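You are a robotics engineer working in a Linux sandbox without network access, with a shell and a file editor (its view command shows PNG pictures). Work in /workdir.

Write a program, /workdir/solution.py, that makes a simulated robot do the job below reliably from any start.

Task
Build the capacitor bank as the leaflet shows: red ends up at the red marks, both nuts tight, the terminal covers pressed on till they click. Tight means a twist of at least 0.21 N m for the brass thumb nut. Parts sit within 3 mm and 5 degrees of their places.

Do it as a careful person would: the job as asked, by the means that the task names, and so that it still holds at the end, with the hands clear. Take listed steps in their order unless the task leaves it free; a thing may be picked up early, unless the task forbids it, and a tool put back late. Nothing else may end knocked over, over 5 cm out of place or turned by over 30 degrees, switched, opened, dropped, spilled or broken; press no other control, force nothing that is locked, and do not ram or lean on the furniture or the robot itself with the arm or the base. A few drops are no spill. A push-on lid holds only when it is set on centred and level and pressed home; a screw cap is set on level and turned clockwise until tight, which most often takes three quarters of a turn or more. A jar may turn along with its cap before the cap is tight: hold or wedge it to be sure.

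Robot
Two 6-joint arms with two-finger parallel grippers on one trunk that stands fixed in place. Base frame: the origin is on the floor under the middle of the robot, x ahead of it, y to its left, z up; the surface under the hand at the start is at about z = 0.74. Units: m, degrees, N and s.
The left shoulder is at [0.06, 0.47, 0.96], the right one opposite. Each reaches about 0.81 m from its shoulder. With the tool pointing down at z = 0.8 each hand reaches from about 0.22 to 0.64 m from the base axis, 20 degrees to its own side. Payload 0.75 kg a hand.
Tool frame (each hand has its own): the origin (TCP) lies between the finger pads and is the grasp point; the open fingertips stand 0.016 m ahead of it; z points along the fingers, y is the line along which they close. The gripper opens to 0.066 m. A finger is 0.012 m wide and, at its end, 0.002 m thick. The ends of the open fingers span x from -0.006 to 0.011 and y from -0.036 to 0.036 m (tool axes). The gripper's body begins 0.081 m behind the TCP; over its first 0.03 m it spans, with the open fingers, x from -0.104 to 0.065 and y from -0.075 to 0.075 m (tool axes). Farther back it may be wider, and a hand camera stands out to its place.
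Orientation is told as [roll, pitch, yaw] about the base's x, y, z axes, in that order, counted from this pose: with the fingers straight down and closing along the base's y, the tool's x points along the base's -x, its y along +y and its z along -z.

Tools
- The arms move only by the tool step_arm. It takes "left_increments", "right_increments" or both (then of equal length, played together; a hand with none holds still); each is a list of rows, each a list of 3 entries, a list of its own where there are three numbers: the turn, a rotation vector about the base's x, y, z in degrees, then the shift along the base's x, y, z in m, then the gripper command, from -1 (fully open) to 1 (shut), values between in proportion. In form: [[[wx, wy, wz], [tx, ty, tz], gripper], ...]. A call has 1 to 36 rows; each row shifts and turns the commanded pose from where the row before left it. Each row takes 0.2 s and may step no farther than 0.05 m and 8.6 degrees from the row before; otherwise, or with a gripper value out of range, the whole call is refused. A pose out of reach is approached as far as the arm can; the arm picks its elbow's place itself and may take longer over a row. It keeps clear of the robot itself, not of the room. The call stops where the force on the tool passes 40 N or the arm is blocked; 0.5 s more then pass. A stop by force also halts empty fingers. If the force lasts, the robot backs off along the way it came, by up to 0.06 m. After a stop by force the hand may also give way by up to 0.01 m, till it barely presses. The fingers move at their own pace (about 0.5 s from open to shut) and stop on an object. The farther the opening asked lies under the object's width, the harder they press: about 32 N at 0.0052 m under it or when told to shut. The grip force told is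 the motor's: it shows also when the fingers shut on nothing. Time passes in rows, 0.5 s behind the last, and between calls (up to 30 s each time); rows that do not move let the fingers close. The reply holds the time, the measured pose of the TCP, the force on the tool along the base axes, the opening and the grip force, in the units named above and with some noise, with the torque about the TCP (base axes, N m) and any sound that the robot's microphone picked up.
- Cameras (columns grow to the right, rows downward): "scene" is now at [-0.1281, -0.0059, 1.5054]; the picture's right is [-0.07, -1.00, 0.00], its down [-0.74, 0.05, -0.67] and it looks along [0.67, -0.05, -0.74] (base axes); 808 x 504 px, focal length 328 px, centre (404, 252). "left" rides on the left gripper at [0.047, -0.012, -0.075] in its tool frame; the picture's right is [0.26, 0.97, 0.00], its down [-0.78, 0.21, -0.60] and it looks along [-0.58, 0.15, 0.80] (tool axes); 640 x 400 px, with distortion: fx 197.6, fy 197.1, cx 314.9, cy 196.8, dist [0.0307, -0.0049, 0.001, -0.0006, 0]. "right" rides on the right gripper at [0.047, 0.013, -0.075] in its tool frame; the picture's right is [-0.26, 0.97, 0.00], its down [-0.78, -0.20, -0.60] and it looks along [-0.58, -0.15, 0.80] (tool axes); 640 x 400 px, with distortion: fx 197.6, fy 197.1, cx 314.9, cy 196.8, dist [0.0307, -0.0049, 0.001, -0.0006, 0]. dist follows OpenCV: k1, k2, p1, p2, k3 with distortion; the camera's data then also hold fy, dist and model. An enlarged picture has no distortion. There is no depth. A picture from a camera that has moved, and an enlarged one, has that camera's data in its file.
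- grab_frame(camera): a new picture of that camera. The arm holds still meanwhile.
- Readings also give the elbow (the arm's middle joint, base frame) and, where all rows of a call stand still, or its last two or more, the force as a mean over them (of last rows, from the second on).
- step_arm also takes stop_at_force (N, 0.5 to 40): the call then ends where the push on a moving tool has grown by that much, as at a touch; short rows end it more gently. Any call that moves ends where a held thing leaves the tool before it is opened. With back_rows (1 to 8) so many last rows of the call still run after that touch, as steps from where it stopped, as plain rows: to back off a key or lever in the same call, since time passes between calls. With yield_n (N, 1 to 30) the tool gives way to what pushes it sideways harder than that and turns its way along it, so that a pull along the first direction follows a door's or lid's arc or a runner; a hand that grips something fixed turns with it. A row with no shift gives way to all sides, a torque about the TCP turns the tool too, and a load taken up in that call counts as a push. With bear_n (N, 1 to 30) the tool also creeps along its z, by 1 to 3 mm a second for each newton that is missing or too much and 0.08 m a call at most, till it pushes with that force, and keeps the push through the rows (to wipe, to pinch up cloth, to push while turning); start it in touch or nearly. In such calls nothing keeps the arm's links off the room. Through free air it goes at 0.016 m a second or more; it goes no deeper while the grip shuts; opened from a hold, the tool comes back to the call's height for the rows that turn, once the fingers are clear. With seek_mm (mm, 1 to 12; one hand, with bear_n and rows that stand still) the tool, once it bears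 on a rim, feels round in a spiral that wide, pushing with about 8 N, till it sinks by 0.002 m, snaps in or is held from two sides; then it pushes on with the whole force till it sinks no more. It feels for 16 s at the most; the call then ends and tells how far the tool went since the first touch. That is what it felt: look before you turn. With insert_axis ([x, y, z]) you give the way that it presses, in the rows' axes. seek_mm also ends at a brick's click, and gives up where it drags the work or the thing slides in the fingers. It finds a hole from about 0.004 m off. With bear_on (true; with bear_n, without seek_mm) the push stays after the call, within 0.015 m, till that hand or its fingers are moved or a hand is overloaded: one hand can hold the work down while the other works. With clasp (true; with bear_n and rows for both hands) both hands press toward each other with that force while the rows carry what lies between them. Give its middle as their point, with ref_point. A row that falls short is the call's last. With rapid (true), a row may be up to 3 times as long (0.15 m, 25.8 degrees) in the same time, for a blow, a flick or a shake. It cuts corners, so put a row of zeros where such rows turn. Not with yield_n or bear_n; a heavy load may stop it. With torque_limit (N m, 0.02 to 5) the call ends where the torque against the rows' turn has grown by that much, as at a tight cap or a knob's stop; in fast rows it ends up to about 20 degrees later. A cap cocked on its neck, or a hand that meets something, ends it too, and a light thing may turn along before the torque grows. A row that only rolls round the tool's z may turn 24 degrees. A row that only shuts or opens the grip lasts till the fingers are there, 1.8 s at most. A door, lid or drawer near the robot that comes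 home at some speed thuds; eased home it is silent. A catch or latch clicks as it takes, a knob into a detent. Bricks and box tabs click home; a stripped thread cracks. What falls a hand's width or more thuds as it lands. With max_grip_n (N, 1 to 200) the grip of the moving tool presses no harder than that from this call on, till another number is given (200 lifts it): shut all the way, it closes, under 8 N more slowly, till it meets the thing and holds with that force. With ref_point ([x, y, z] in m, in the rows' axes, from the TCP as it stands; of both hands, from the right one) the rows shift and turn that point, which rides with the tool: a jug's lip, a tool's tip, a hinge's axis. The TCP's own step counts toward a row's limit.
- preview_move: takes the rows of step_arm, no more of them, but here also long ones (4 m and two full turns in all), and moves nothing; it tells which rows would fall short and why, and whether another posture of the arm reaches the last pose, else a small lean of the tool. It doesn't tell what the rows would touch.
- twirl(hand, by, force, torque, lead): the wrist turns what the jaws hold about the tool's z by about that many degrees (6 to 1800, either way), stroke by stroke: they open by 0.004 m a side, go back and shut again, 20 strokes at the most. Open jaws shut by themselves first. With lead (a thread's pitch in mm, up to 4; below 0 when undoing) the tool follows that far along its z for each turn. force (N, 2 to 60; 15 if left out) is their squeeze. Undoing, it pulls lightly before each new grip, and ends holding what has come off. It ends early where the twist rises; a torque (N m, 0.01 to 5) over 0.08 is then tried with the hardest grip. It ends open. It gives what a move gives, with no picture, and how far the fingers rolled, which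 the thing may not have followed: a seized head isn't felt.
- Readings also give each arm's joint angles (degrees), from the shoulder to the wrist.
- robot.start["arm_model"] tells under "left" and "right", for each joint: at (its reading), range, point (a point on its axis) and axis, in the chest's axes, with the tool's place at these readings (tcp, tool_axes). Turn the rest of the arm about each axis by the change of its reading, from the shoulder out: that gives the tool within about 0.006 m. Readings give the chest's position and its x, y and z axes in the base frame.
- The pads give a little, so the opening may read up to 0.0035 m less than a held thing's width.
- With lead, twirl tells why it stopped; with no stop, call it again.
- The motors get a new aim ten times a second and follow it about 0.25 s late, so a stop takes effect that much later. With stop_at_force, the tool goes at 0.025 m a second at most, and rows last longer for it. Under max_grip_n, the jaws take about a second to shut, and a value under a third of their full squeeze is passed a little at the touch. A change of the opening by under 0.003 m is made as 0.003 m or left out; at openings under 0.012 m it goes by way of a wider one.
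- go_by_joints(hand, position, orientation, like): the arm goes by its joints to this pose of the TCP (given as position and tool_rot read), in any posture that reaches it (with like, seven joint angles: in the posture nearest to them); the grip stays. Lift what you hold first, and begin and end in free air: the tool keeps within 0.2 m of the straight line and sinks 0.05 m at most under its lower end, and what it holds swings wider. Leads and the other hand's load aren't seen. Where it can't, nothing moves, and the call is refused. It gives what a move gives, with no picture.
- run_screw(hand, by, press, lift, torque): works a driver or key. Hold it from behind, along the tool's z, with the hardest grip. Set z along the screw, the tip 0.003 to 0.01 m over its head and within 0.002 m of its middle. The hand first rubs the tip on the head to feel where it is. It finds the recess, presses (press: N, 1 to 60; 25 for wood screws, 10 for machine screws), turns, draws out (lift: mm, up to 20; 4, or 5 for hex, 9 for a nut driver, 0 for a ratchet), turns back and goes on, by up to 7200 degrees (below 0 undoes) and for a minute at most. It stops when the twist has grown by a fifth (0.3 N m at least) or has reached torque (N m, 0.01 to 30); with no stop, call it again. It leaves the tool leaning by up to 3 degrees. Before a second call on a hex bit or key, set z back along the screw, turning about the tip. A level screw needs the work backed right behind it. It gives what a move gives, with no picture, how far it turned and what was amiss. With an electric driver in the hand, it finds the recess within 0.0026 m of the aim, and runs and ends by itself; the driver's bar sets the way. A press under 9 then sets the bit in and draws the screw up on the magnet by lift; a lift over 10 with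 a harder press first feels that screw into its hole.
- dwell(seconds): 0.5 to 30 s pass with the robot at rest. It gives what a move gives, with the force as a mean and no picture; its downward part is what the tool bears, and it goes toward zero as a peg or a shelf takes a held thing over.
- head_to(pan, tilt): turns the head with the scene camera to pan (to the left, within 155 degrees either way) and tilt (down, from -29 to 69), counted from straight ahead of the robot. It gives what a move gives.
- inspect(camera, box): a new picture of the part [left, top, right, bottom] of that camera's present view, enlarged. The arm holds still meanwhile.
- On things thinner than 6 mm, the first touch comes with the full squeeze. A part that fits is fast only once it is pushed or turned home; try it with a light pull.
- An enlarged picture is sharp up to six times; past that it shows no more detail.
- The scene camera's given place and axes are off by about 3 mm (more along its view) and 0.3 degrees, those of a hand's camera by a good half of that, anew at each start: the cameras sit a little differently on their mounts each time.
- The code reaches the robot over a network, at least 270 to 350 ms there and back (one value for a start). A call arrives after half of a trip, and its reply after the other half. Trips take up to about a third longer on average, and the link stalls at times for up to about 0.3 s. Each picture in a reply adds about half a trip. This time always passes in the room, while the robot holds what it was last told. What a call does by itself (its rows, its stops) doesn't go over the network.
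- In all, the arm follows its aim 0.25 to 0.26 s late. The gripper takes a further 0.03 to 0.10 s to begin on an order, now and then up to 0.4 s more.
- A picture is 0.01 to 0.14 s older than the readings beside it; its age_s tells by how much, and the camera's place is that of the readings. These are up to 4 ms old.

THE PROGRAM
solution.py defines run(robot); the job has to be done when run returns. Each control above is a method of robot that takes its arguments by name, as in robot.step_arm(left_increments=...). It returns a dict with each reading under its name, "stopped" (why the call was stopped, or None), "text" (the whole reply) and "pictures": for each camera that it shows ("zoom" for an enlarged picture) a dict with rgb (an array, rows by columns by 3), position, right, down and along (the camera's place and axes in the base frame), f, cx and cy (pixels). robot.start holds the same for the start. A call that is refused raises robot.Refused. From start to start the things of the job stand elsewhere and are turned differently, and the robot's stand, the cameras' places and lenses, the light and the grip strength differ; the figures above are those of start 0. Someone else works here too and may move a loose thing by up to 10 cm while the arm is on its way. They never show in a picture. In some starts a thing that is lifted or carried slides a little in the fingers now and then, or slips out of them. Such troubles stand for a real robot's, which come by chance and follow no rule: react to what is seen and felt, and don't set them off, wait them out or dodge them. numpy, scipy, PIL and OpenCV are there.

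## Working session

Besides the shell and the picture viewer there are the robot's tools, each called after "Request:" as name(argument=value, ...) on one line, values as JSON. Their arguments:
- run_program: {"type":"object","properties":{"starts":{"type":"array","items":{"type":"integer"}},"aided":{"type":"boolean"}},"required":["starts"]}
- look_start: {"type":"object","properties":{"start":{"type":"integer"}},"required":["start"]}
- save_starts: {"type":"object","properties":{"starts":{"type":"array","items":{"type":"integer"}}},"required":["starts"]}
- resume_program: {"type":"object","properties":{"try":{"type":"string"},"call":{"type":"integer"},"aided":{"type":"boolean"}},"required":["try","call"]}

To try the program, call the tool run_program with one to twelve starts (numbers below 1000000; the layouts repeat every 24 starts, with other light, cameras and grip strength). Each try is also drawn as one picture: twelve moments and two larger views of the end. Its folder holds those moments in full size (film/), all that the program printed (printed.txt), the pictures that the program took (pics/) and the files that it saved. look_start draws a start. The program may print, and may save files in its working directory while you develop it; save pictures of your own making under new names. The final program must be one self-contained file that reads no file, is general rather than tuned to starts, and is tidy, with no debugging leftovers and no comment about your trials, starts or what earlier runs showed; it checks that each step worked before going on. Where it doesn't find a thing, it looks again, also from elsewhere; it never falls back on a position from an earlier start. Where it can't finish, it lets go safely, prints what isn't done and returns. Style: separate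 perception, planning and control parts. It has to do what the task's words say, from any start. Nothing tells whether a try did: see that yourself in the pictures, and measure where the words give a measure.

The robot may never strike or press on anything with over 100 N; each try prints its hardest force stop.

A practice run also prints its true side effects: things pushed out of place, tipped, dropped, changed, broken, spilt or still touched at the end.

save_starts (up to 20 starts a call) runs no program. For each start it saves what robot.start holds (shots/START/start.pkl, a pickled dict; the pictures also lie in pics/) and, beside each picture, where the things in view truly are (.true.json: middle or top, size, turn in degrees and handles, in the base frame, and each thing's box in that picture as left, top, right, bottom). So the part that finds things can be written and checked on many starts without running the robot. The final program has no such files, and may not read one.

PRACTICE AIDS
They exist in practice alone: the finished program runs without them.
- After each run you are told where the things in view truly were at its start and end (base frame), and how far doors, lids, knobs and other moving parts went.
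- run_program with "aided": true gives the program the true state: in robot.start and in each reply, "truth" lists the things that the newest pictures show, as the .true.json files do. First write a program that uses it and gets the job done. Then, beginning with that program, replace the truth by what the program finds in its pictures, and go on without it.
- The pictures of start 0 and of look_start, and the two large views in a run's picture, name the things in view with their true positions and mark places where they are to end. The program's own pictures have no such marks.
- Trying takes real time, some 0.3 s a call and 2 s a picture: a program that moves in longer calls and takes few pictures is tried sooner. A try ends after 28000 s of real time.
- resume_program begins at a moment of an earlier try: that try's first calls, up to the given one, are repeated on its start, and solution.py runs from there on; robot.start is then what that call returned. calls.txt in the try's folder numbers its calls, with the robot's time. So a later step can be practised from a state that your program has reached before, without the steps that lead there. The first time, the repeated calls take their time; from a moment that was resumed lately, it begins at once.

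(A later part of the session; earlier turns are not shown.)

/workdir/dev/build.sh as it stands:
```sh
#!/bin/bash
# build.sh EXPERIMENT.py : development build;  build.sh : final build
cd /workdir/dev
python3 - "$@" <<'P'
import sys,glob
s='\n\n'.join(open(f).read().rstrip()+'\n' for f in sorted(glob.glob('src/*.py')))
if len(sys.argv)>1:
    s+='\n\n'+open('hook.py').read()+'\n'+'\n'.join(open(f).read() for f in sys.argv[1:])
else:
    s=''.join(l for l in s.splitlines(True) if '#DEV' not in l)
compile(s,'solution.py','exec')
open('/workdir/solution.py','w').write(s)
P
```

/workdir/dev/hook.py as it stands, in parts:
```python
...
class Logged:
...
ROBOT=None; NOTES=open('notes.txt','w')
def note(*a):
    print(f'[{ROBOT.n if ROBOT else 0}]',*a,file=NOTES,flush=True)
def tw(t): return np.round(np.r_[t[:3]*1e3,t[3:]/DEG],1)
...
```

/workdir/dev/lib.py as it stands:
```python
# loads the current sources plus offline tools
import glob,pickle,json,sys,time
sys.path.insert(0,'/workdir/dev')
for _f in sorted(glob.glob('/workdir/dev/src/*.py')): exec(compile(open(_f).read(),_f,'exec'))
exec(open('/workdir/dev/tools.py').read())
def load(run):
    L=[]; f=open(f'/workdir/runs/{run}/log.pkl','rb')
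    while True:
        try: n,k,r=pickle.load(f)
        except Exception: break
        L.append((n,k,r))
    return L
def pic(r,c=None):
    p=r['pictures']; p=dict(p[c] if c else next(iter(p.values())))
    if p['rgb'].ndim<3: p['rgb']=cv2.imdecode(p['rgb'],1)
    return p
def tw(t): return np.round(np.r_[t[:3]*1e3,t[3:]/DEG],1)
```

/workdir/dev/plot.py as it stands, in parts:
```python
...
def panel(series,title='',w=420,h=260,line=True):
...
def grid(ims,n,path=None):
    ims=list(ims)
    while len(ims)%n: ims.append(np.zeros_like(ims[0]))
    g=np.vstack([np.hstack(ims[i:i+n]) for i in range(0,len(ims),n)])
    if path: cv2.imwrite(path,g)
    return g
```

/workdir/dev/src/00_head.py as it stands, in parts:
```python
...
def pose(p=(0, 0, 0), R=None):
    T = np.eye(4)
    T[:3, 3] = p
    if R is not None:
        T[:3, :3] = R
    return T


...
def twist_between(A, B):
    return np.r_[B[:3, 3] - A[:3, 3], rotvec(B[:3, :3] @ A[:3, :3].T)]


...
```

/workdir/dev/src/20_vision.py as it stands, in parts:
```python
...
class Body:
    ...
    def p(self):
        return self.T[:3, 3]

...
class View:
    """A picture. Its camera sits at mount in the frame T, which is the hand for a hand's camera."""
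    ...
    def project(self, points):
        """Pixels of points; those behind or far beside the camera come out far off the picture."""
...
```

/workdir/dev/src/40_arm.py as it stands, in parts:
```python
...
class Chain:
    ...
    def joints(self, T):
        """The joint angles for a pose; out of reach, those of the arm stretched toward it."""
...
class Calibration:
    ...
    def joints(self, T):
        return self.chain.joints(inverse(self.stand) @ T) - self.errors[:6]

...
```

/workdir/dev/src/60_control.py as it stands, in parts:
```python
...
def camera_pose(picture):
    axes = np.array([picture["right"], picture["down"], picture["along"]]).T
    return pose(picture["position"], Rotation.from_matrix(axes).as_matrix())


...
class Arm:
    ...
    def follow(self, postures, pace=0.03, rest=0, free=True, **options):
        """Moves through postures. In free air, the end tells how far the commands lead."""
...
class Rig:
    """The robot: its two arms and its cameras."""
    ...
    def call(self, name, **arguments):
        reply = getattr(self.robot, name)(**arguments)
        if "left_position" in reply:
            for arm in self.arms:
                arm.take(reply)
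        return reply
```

View /workdir/dev/a.png

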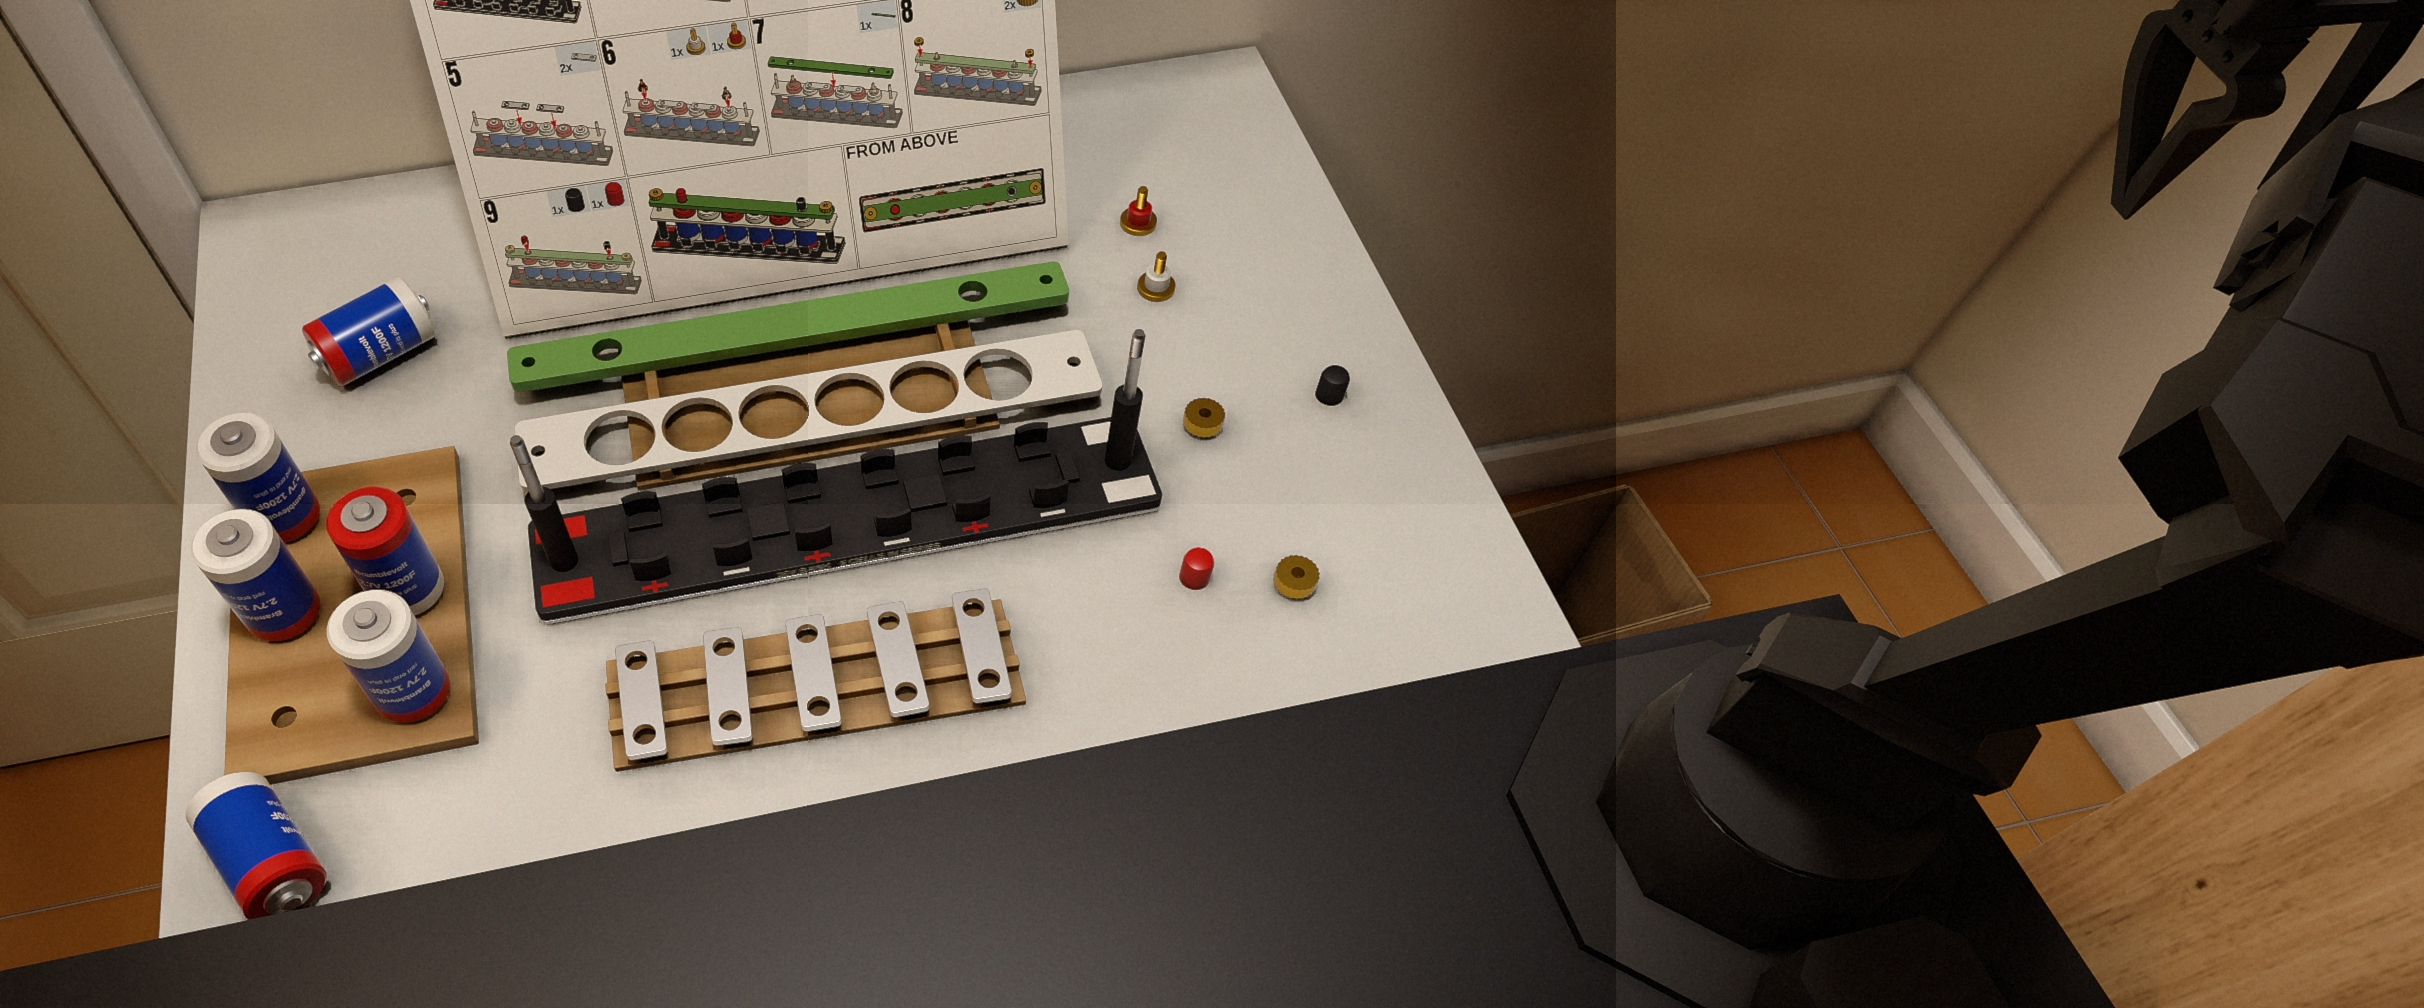

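```bash
cd /workdir/dev; python3 - <<'E'
exec(open('/workdir/dev/lib.py').read())
ims=[]
for s in range(20):
    st=pickle.load(open(f'/workdir/shots/{s}/start.pkl','rb')); p=st['pictures']['scene']; v=View(p,camera_pose(p),np.eye(4))
    c=v.project(np.array([0.48,-0.12,0.74])).astype(int)
    im=cv2.getRectSubPix(p['rgb'][:,:,::-1].copy(),(400,230),(float(c[0]),float(c[1])))
    cv2.putText(im,str(s),(3,15),0,0.5,(0,255,255)); ims.append(im)
grid(ims,4,'a.png')
E
```

```text
(no output)
```

View /workdir/dev/a.png

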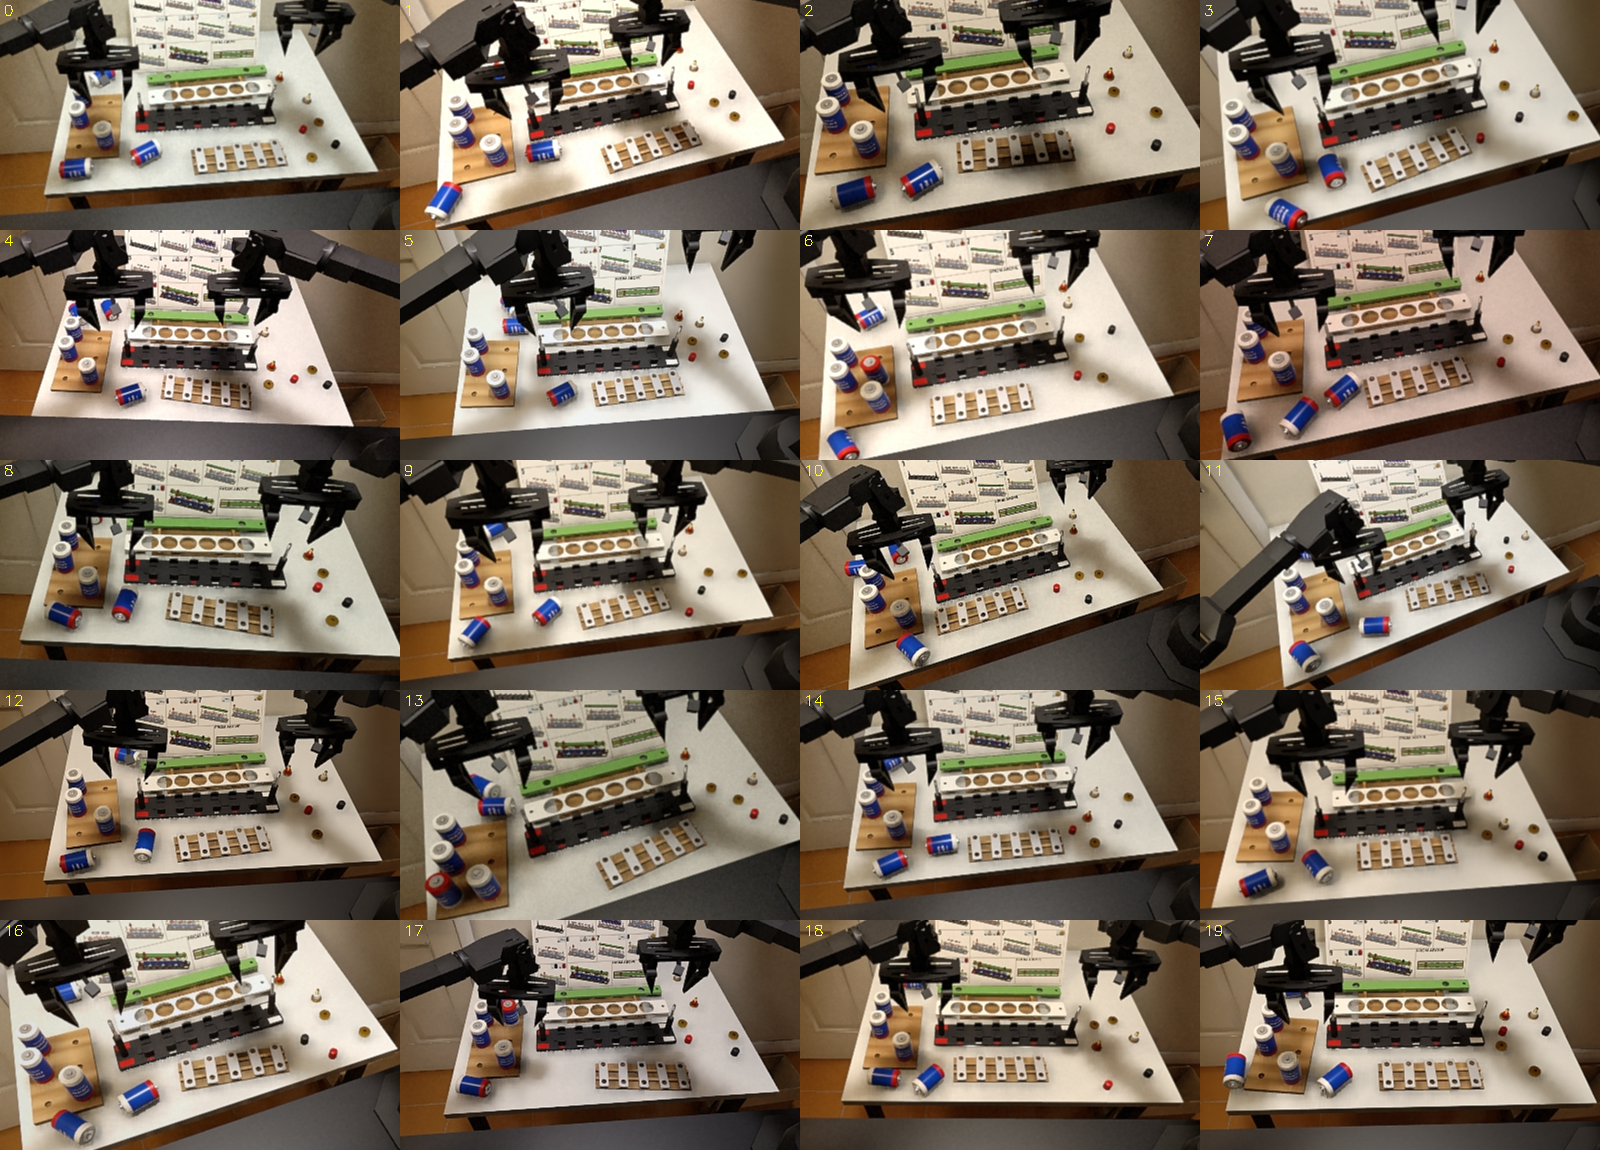

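```bash
cd /workdir/dev; cat > exp5.py <<'E'
def E(*a): return Rotation.from_euler('xyz',a,degrees=True).as_matrix()@np.diag([-1.,1,-1])
def run(robot):
    global ROBOT; ROBOT=robot=Logged(robot); rig=Rig(robot)
    for arm,y in((rig.left,0.42),(rig.right,-0.5)):
        arm.follow([arm.calibration.joints(pose([0.2,y*1.25,1.1],E(0,0,0)))],pace=0.045)
    p=rig.call('grab_frame',camera='scene')['pictures']['scene']; v=View(p,camera_pose(p),np.eye(4))
    px=v.project(np.array([[x,y,z] for x in(0.2,0.78) for y in(-0.64,0.4) for z in(0.74,0.8)]))
    lo=np.clip(px.min(0),0,(808,504)).astype(int); hi=np.clip(px.max(0),0,(808,504))
    for top in range(lo[1],int(hi[1]),126):
        for left in range(lo[0],int(hi[0]),202):
            l,t=int(min(left,808-202)),int(min(top,504-126))
            rig.call('inspect',camera='scene',box=[l,t,l+202,t+126])
    arm=rig.right
    T=pose([0.46,-0.18,0.98],E(0,0,90))
    arm.follow([arm.calibration.joints(T)])
    def st(t,n=1,w=(0,0,0),rest=0,**k):
        rig.call('step_arm',right_increments=[[list(w),list(t),-1]]*n+[[[0,0,0],[0,0,0],-1]]*rest,**k); return tw(twist_between(T,arm.T))
    mode=int(robot.start['left_position'][0]*1e4)%3; note('mode',mode)
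    note('d',st([0,0,-0.005],4))
    for i in range(12): note('tiny',st([0,0,-0.00001]))
    for i in range(14): note('half',st([0,0,-0.0005]))
    for i in range(10): note('two',st([0,0,-0.002]))
    for i in range(8): note('two/8',st([0,0,-0.00025],8))
    for i in range(6): note('two/sf',st([0,0,-0.002],stop_at_force=30))
    for i in range(14): note('y',st([0,0.001,0]))
    for i in range(14): note('x',st([0.001,0,0]))
E
./build.sh exp5.py && python3 mock.py
```

```text
(no output)
```

Request:
run_program(starts=[1,2,7,10,11,13])

```text
start 1: the program ran to its end; ended at 121 s after 92 calls; force stops 0; side effects: none; picture: runs/009_start1/film.png
truly, at the start (base frame, m): capacitor cell middle [0.312, 0.274, 0.763], turned 149.0 degrees; capacitor cell middle [0.471, 0.228, 0.792], turned 74.0 degrees; capacitor cell middle [0.384, 0.044, 0.763], turned 109.0 degrees; capacitor cell middle [0.395, 0.152, 0.792], turned 102.0 degrees; capacitor cell middle [0.678, 0.145, 0.763], turned -29.0 degrees; capacitor cell middle [0.547, 0.228, 0.792], turned 130.0 degrees; link bar middle [0.329, -0.117, 0.756], turned 5.0 degrees; link bar middle [0.333, -0.168, 0.756], turned 2.0 degrees; link bar middle [0.337, -0.22, 0.756], turned 4.0 degrees; link bar middle [0.341, -0.272, 0.756], turned 6.0 degrees; link bar middle [0.344, -0.324, 0.756], turned 3.0 degrees; cell spacer middle [0.565, -0.13, 0.759], turned -93.0 degrees; clamp bar middle [0.642, -0.134, 0.761], turned -93.0 degrees; red terminal middle [0.665, -0.42, 0.756], turned -38.0 degrees; white terminal middle [0.575, -0.433, 0.756], turned 63.0 degrees; red terminal cover middle [0.505, -0.394, 0.751], turned 80.0 degrees
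truly, at the end (base frame, m): capacitor cell middle [0.312, 0.274, 0.763], turned 149.0 degrees; capacitor cell middle [0.471, 0.228, 0.792], turned 74.0 degrees; capacitor cell middle [0.384, 0.044, 0.763], turned 109.0 degrees; capacitor cell middle [0.395, 0.152, 0.792], turned 102.0 degrees; capacitor cell middle [0.678, 0.145, 0.763], turned -29.0 degrees; capacitor cell middle [0.547, 0.228, 0.792], turned 130.0 degrees; link bar middle [0.329, -0.117, 0.756], turned 5.0 degrees; link bar middle [0.333, -0.168, 0.756], turned 2.0 degrees; link bar middle [0.337, -0.22, 0.756], turned 4.0 degrees; link bar middle [0.341, -0.272, 0.756], turned 6.0 degrees; link bar middle [0.344, -0.324, 0.756], turned 3.0 degrees; cell spacer middle [0.565, -0.13, 0.759], turned -93.0 degrees; clamp bar middle [0.642, -0.134, 0.761], turned -93.0 degrees; red terminal middle [0.665, -0.42, 0.756], turned -38.0 degrees; white terminal middle [0.575, -0.433, 0.756], turned 63.0 degrees; red terminal cover middle [0.505, -0.394, 0.751], turned 80.0 degrees

start 2: the program ran to its end; ended at 112 s after 92 calls; force stops 0; side effects: none; picture: runs/009_start2/film.png
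truly, at the start (base frame, m): capacitor cell middle [0.319, 0.196, 0.763], turned 101.0 degrees; capacitor cell middle [0.498, 0.245, 0.792], turned 72.0 degrees; capacitor cell middle [0.326, 0.064, 0.763], turned 26.0 degrees; capacitor cell middle [0.419, 0.171, 0.792], turned 100.0 degrees; capacitor cell middle [0.666, 0.183, 0.763], turned 106.0 degrees; capacitor cell middle [0.574, 0.242, 0.792], turned 128.0 degrees; link bar middle [0.375, -0.031, 0.756], turned -2.0 degrees; link bar middle [0.372, -0.083, 0.756], turned -5.0 degrees; link bar middle [0.369, -0.135, 0.756], turned -3.0 degrees; link bar middle [0.366, -0.187, 0.756], turned -1.0 degrees; link bar middle [0.364, -0.239, 0.756], turned -4.0 degrees; cell spacer middle [0.566, -0.11, 0.759], turned -88.0 degrees; clamp bar middle [0.642, -0.107, 0.761], turned -88.0 degrees; red terminal middle [0.549, -0.413, 0.756], turned 109.0 degrees; white terminal middle [0.617, -0.49, 0.756], turned 70.0 degrees; red terminal cover middle [0.387, -0.357, 0.751], turned -169.0 degrees
truly, at the end (base frame, m): capacitor cell middle [0.319, 0.196, 0.763], turned 101.0 degrees; capacitor cell middle [0.498, 0.245, 0.792], turned 72.0 degrees; capacitor cell middle [0.326, 0.064, 0.763], turned 26.0 degrees; capacitor cell middle [0.419, 0.171, 0.792], turned 100.0 degrees; capacitor cell middle [0.666, 0.183, 0.763], turned 106.0 degrees; capacitor cell middle [0.574, 0.242, 0.792], turned 128.0 degrees; link bar middle [0.375, -0.031, 0.756], turned -2.0 degrees; link bar middle [0.372, -0.083, 0.756], turned -5.0 degrees; link bar middle [0.369, -0.135, 0.756], turned -3.0 degrees; link bar middle [0.366, -0.187, 0.756], turned -1.0 degrees; link bar middle [0.364, -0.239, 0.756], turned -4.0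 degrees; cell spacer middle [0.566, -0.11, 0.759], turned -88.0 degrees; clamp bar middle [0.642, -0.107, 0.761], turned -88.0 degrees; red terminal middle [0.549, -0.413, 0.756], turned 109.0 degrees; white terminal middle [0.617, -0.49, 0.756], turned 70.0 degrees; red terminal cover middle [0.387, -0.357, 0.751], turned -169.0 degrees

start 7: the program ran to its end; ended at 119 s after 92 calls; force stops 0; side effects: none; picture: runs/009_start7/film.png
truly, at the start (base frame, m): capacitor cell middle [0.316, 0.138, 0.763], turned -134.0 degrees; capacitor cell middle [0.507, 0.237, 0.792], turned 71.0 degrees; capacitor cell middle [0.314, 0.267, 0.763], turned -73.0 degrees; capacitor cell middle [0.427, 0.165, 0.792], turned 99.0 degrees; capacitor cell middle [0.361, 0.04, 0.763], turned -39.0 degrees; capacitor cell middle [0.582, 0.234, 0.792], turned 127.0 degrees; link bar middle [0.351, -0.029, 0.756], turned 4.0 degrees; link bar middle [0.353, -0.081, 0.756], turned 1.0 degrees; link bar middle [0.356, -0.132, 0.756], turned 3.0 degrees; link bar middle [0.358, -0.184, 0.756], turned 5.0 degrees; link bar middle [0.36, -0.236, 0.756], turned 2.0 degrees; cell spacer middle [0.57, -0.13, 0.759], turned -90.0 degrees; clamp bar middle [0.647, -0.13, 0.761], turned -90.0 degrees; red terminal middle [0.666, -0.397, 0.756], turned -147.0 degrees; white terminal middle [0.443, -0.474, 0.756], turned 105.0 degrees; red terminal cover middle [0.359, -0.34, 0.751], turned 22.0 degrees
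truly, at the end (base frame, m): capacitor cell middle [0.316, 0.138, 0.763], turned -134.0 degrees; capacitor cell middle [0.507, 0.237, 0.792], turned 71.0 degrees; capacitor cell middle [0.314, 0.267, 0.763], turned -73.0 degrees; capacitor cell middle [0.427, 0.165, 0.792], turned 99.0 degrees; capacitor cell middle [0.361, 0.04, 0.763], turned -39.0 degrees; capacitor cell middle [0.582, 0.234, 0.792], turned 127.0 degrees; link bar middle [0.351, -0.029, 0.756], turned 4.0 degrees; link bar middle [0.353, -0.081, 0.756], turned 1.0 degrees; link bar middle [0.356, -0.132, 0.756], turned 3.0 degrees; link bar middle [0.358, -0.184, 0.756], turned 5.0 degrees; link bar middle [0.36, -0.236, 0.756], turned 2.0 degrees; cell spacer middle [0.57, -0.13, 0.759], turned -90.0 degrees; clamp bar middle [0.647, -0.13, 0.761], turned -90.0 degrees; red terminal middle [0.666, -0.397, 0.756], turned -147.0 degrees; white terminal middle [0.443, -0.474, 0.756], turned 105.0 degrees; red terminal cover middle [0.359, -0.34, 0.751], turned 22.0 degrees

start 10: the program ran to its end; ended at 115 s after 92 calls; force stops 0; side effects: none; picture: runs/009_start10/film.png
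truly, at the start (base frame, m): capacitor cell middle [0.66, 0.163, 0.763], turned -169.0 degrees; capacitor cell middle [0.471, 0.228, 0.792], turned 74.0 degrees; capacitor cell middle [0.63, 0.271, 0.763], turned 9.0 degrees; capacitor cell middle [0.395, 0.152, 0.792], turned 102.0 degrees; capacitor cell middle [0.307, 0.144, 0.763], turned -146.0 degrees; capacitor cell middle [0.547, 0.228, 0.792], turned 130.0 degrees; link bar middle [0.374, 0.064, 0.756], turned 1.0 degrees; link bar middle [0.374, 0.012, 0.756], turned -2.0 degrees; link bar middle [0.373, -0.04, 0.756], turned 0.0 degrees; link bar middle [0.373, -0.092, 0.756], turned 2.0 degrees; link bar middle [0.373, -0.144, 0.756], turned -1.0 degrees; cell spacer middle [0.564, -0.153, 0.759], turned -90.0 degrees; clamp bar middle [0.641, -0.153, 0.761], turned -90.0 degrees; red terminal middle [0.578, -0.409, 0.756], turned 87.0 degrees; white terminal middle [0.652, -0.438, 0.756], turned -99.0 degrees; red terminal cover middle [0.368, -0.261, 0.751], turned -164.0 degrees
truly, at the end (base frame, m): capacitor cell middle [0.66, 0.163, 0.763], turned -169.0 degrees; capacitor cell middle [0.471, 0.228, 0.792], turned 74.0 degrees; capacitor cell middle [0.63, 0.271, 0.763], turned 9.0 degrees; capacitor cell middle [0.395, 0.152, 0.792], turned 102.0 degrees; capacitor cell middle [0.307, 0.144, 0.763], turned -146.0 degrees; capacitor cell middle [0.547, 0.228, 0.792], turned 130.0 degrees; link bar middle [0.374, 0.064, 0.756], turned 1.0 degrees; link bar middle [0.374, 0.012, 0.756], turned -2.0 degrees; link bar middle [0.373, -0.04, 0.756], turned 0.0 degrees; link bar middle [0.373, -0.092, 0.756], turned 2.0 degrees; link bar middle [0.373, -0.144, 0.756], turned -1.0 degrees;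 cell spacer middle [0.564, -0.153, 0.759], turned -90.0 degrees; clamp bar middle [0.641, -0.153, 0.761], turned -90.0 degrees; red terminal middle [0.578, -0.409, 0.756], turned 87.0 degrees; white terminal middle [0.652, -0.438, 0.756], turned -99.0 degrees; red terminal cover middle [0.368, -0.261, 0.751], turned -164.0 degrees

start 11: the program ran to its end; ended at 111 s after 89 calls; force stops 0; side effects: none; picture: runs/009_start11/film.png
truly, at the start (base frame, m): capacitor cell middle [0.313, 0.185, 0.763], turned 115.0 degrees; capacitor cell middle [0.471, 0.178, 0.792], turned 74.0 degrees; capacitor cell middle [0.67, 0.125, 0.763], turned 52.0 degrees; capacitor cell middle [0.395, 0.102, 0.792], turned 102.0 degrees; capacitor cell middle [0.323, 0.002, 0.763], turned -22.0 degrees; capacitor cell middle [0.547, 0.178, 0.792], turned 130.0 degrees; link bar middle [0.372, -0.124, 0.756], turned -9.0 degrees; link bar middle [0.364, -0.175, 0.756], turned -12.0 degrees; link bar middle [0.355, -0.227, 0.756], turned -10.0 degrees; link bar middle [0.346, -0.278, 0.756], turned -8.0 degrees; link bar middle [0.337, -0.329, 0.756], turned -11.0 degrees; cell spacer middle [0.563, -0.172, 0.759], turned -88.0 degrees; clamp bar middle [0.64, -0.169, 0.761], turned -88.0 degrees; red terminal middle [0.629, -0.521, 0.756], turned 103.0 degrees; white terminal middle [0.454, -0.564, 0.756], turned -126.0 degrees; red terminal cover middle [0.346, -0.441, 0.751], turned 18.0 degrees
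truly, at the end (base frame, m): capacitor cell middle [0.313, 0.185, 0.763], turned 115.0 degrees; capacitor cell middle [0.471, 0.178, 0.792], turned 74.0 degrees; capacitor cell middle [0.67, 0.125, 0.763], turned 52.0 degrees; capacitor cell middle [0.395, 0.102, 0.792], turned 102.0 degrees; capacitor cell middle [0.323, 0.002, 0.763], turned -22.0 degrees; capacitor cell middle [0.547, 0.178, 0.792], turned 130.0 degrees; link bar middle [0.372, -0.124, 0.756], turned -9.0 degrees; link bar middle [0.364, -0.175, 0.756], turned -12.0 degrees; link bar middle [0.355, -0.227, 0.756], turned -10.0 degrees; link bar middle [0.346, -0.278, 0.756], turned -8.0 degrees; link bar middle [0.337, -0.329, 0.756], turned -11.0 degrees; cell spacer middle [0.563, -0.172, 0.759], turned -88.0 degrees; clamp bar middle [0.64, -0.169, 0.761], turned -88.0 degrees; red terminal middle [0.629, -0.521, 0.756], turned 103.0 degrees; white terminal middle [0.454, -0.564, 0.756], turned -126.0 degrees; red terminal cover middle [0.346, -0.441, 0.751], turned 18.0 degrees

start 13: the program ran to its end; ended at 113 s after 92 calls; force stops 0; side effects: none; picture: runs/009_start13/film.png
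truly, at the start (base frame, m): capacitor cell middle [0.336, 0.242, 0.792], turned -127.0 degrees; capacitor cell middle [0.412, 0.233, 0.792], turned 67.0 degrees; capacitor cell middle [0.548, 0.122, 0.763], turned 64.0 degrees; capacitor cell middle [0.327, 0.167, 0.792], turned 95.0 degrees; capacitor cell middle [0.624, 0.148, 0.763], turned -138.0 degrees; capacitor cell middle [0.487, 0.224, 0.792], turned 123.0 degrees; link bar middle [0.29, -0.086, 0.756], turned 9.0 degrees; link bar middle [0.297, -0.138, 0.756], turned 6.0 degrees; link bar middle [0.304, -0.189, 0.756], turned 8.0 degrees; link bar middle [0.311, -0.241, 0.756], turned 10.0 degrees; link bar middle [0.318, -0.292, 0.756], turned 7.0 degrees; cell spacer middle [0.505, -0.137, 0.759], turned -90.0 degrees; clamp bar middle [0.582, -0.137, 0.761], turned -90.0 degrees; red terminal middle [0.57, -0.384, 0.756], turned 99.0 degrees; white terminal middle [0.424, -0.514, 0.756], turned 176.0 degrees; red terminal cover middle [0.321, -0.461, 0.751], turned -56.0 degrees
truly, at the end (base frame, m): capacitor cell middle [0.336, 0.242, 0.792], turned -127.0 degrees; capacitor cell middle [0.412, 0.233, 0.792], turned 67.0 degrees; capacitor cell middle [0.548, 0.122, 0.763], turned 64.0 degrees; capacitor cell middle [0.327, 0.167, 0.792], turned 95.0 degrees; capacitor cell middle [0.624, 0.148, 0.763], turned -138.0 degrees; capacitor cell middle [0.487, 0.224, 0.792], turned 123.0 degrees; link bar middle [0.29, -0.086, 0.756], turned 9.0 degrees; link bar middle [0.297, -0.138, 0.756], turned 6.0 degrees; link bar middle [0.304, -0.189, 0.756], turned 8.0 degrees; link bar middle [0.311, -0.241, 0.756], turned 10.0 degrees; link bar middle [0.318, -0.292, 0.756], turned 7.0 degrees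; cell spacer middle [0.505, -0.137, 0.759], turned -90.0 degrees; clamp bar middle [0.582, -0.137, 0.761], turned -90.0 degrees; red terminal middle [0.57, -0.384, 0.756], turned 99.0 degrees; white terminal middle [0.424, -0.514, 0.756], turned 176.0 degrees; red terminal cover middle [0.321, -0.461, 0.751], turned -56.0 degrees
```

```bash
cd /workdir/dev; python3 - <<'E'
exec(open('/workdir/dev/lib.py').read())
import re
P=[]
for s in (1,2,7):
    rows=[(l.split()[1],np.array(re.findall(r'-?\d+\.\d*',l.split('[',2)[2]),float)) for l in open(f'/workdir/runs/009_start{s}/notes.txt') if l.count('[')==2 and '!' not in l]
    A=np.array([r[1] for r in rows]); n=np.arange(len(A))
    P.append(panel([(n,-A[:,0]),(n,-A[:,1])],f'start {s}: -x (blue), -y (red)',w=600,h=300)); P.append(panel([(n[:51],A[:51,2])],'z',w=600,h=300))
    if s==1: print([r[0] for r in rows][::4]); print(A[:28].T)
grid(P,2,'a.png')
E
grep '!' /workdir/runs/009_start1/notes.txt | head
```

```text
['d', 'tiny', 'tiny', 'tiny', 'half', 'half', 'half', 'two', 'two', 'two', 'two/8', 'two/8', 'two/sf', 'y', 'y', 'y', 'y', 'x', 'x', 'x']
[[  1.8   1.6   1.7   1.6   1.7   1.6   1.5   1.4   1.1   1.    1.    0.9   0.9   0.8   0.8   1.4   1.4   1.2   1.    1.1   1.2   0.9   0.9   0.8   1.    1.3   1.3   1.4]
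 [  0.6   0.5   0.4   0.4   0.5   0.5   0.5   0.5   0.6   0.6   0.6   0.4   0.4   0.4   0.4   0.7   0.8   1.    0.9   1.1   1.1   0.8   0.9   0.9   0.9   1.2   1.3   1.3]
 [-30.6 -31.1 -31.5 -31.9 -32.4 -32.7 -32.9 -33.2 -33.4 -33.6 -33.9 -34.1 -34.3 -34.5 -34.6 -34.9 -35.7 -36.2 -36.6 -37.2 -37.7 -37.9 -38.2 -38.4 -38.5 -38.8 -39.1 -41.3]
 [ -0.4  -0.4  -0.5  -0.5  -0.5  -0.6  -0.6  -0.6  -0.6  -0.6  -0.7  -0.7  -0.7  -0.7  -0.7  -0.6  -0.6  -0.6  -0.7  -0.6  -0.6  -0.7  -0.7  -0.7  -0.7  -0.6  -0.6  -0.5]
 [  0.7   0.7   0.7   0.8   0.8   0.8   0.9   0.9   0.9   0.9   0.9   1.    1.    1.    1.    0.8   0.9   0.9   0.9   0.9   0.9   0.9   0.9   0.9   0.9   0.8   0.8   0.7]
 [  0.3   0.3   0.3   0.3   0.3   0.3   0.3   0.4   0.4   0.4   0.4   0.4   0.4   0.4   0.4   0.4   0.4   0.4   0.4   0.5   0.5   0.5   0.5   0.5   0.5   0.5   0.5   0.5]]
```

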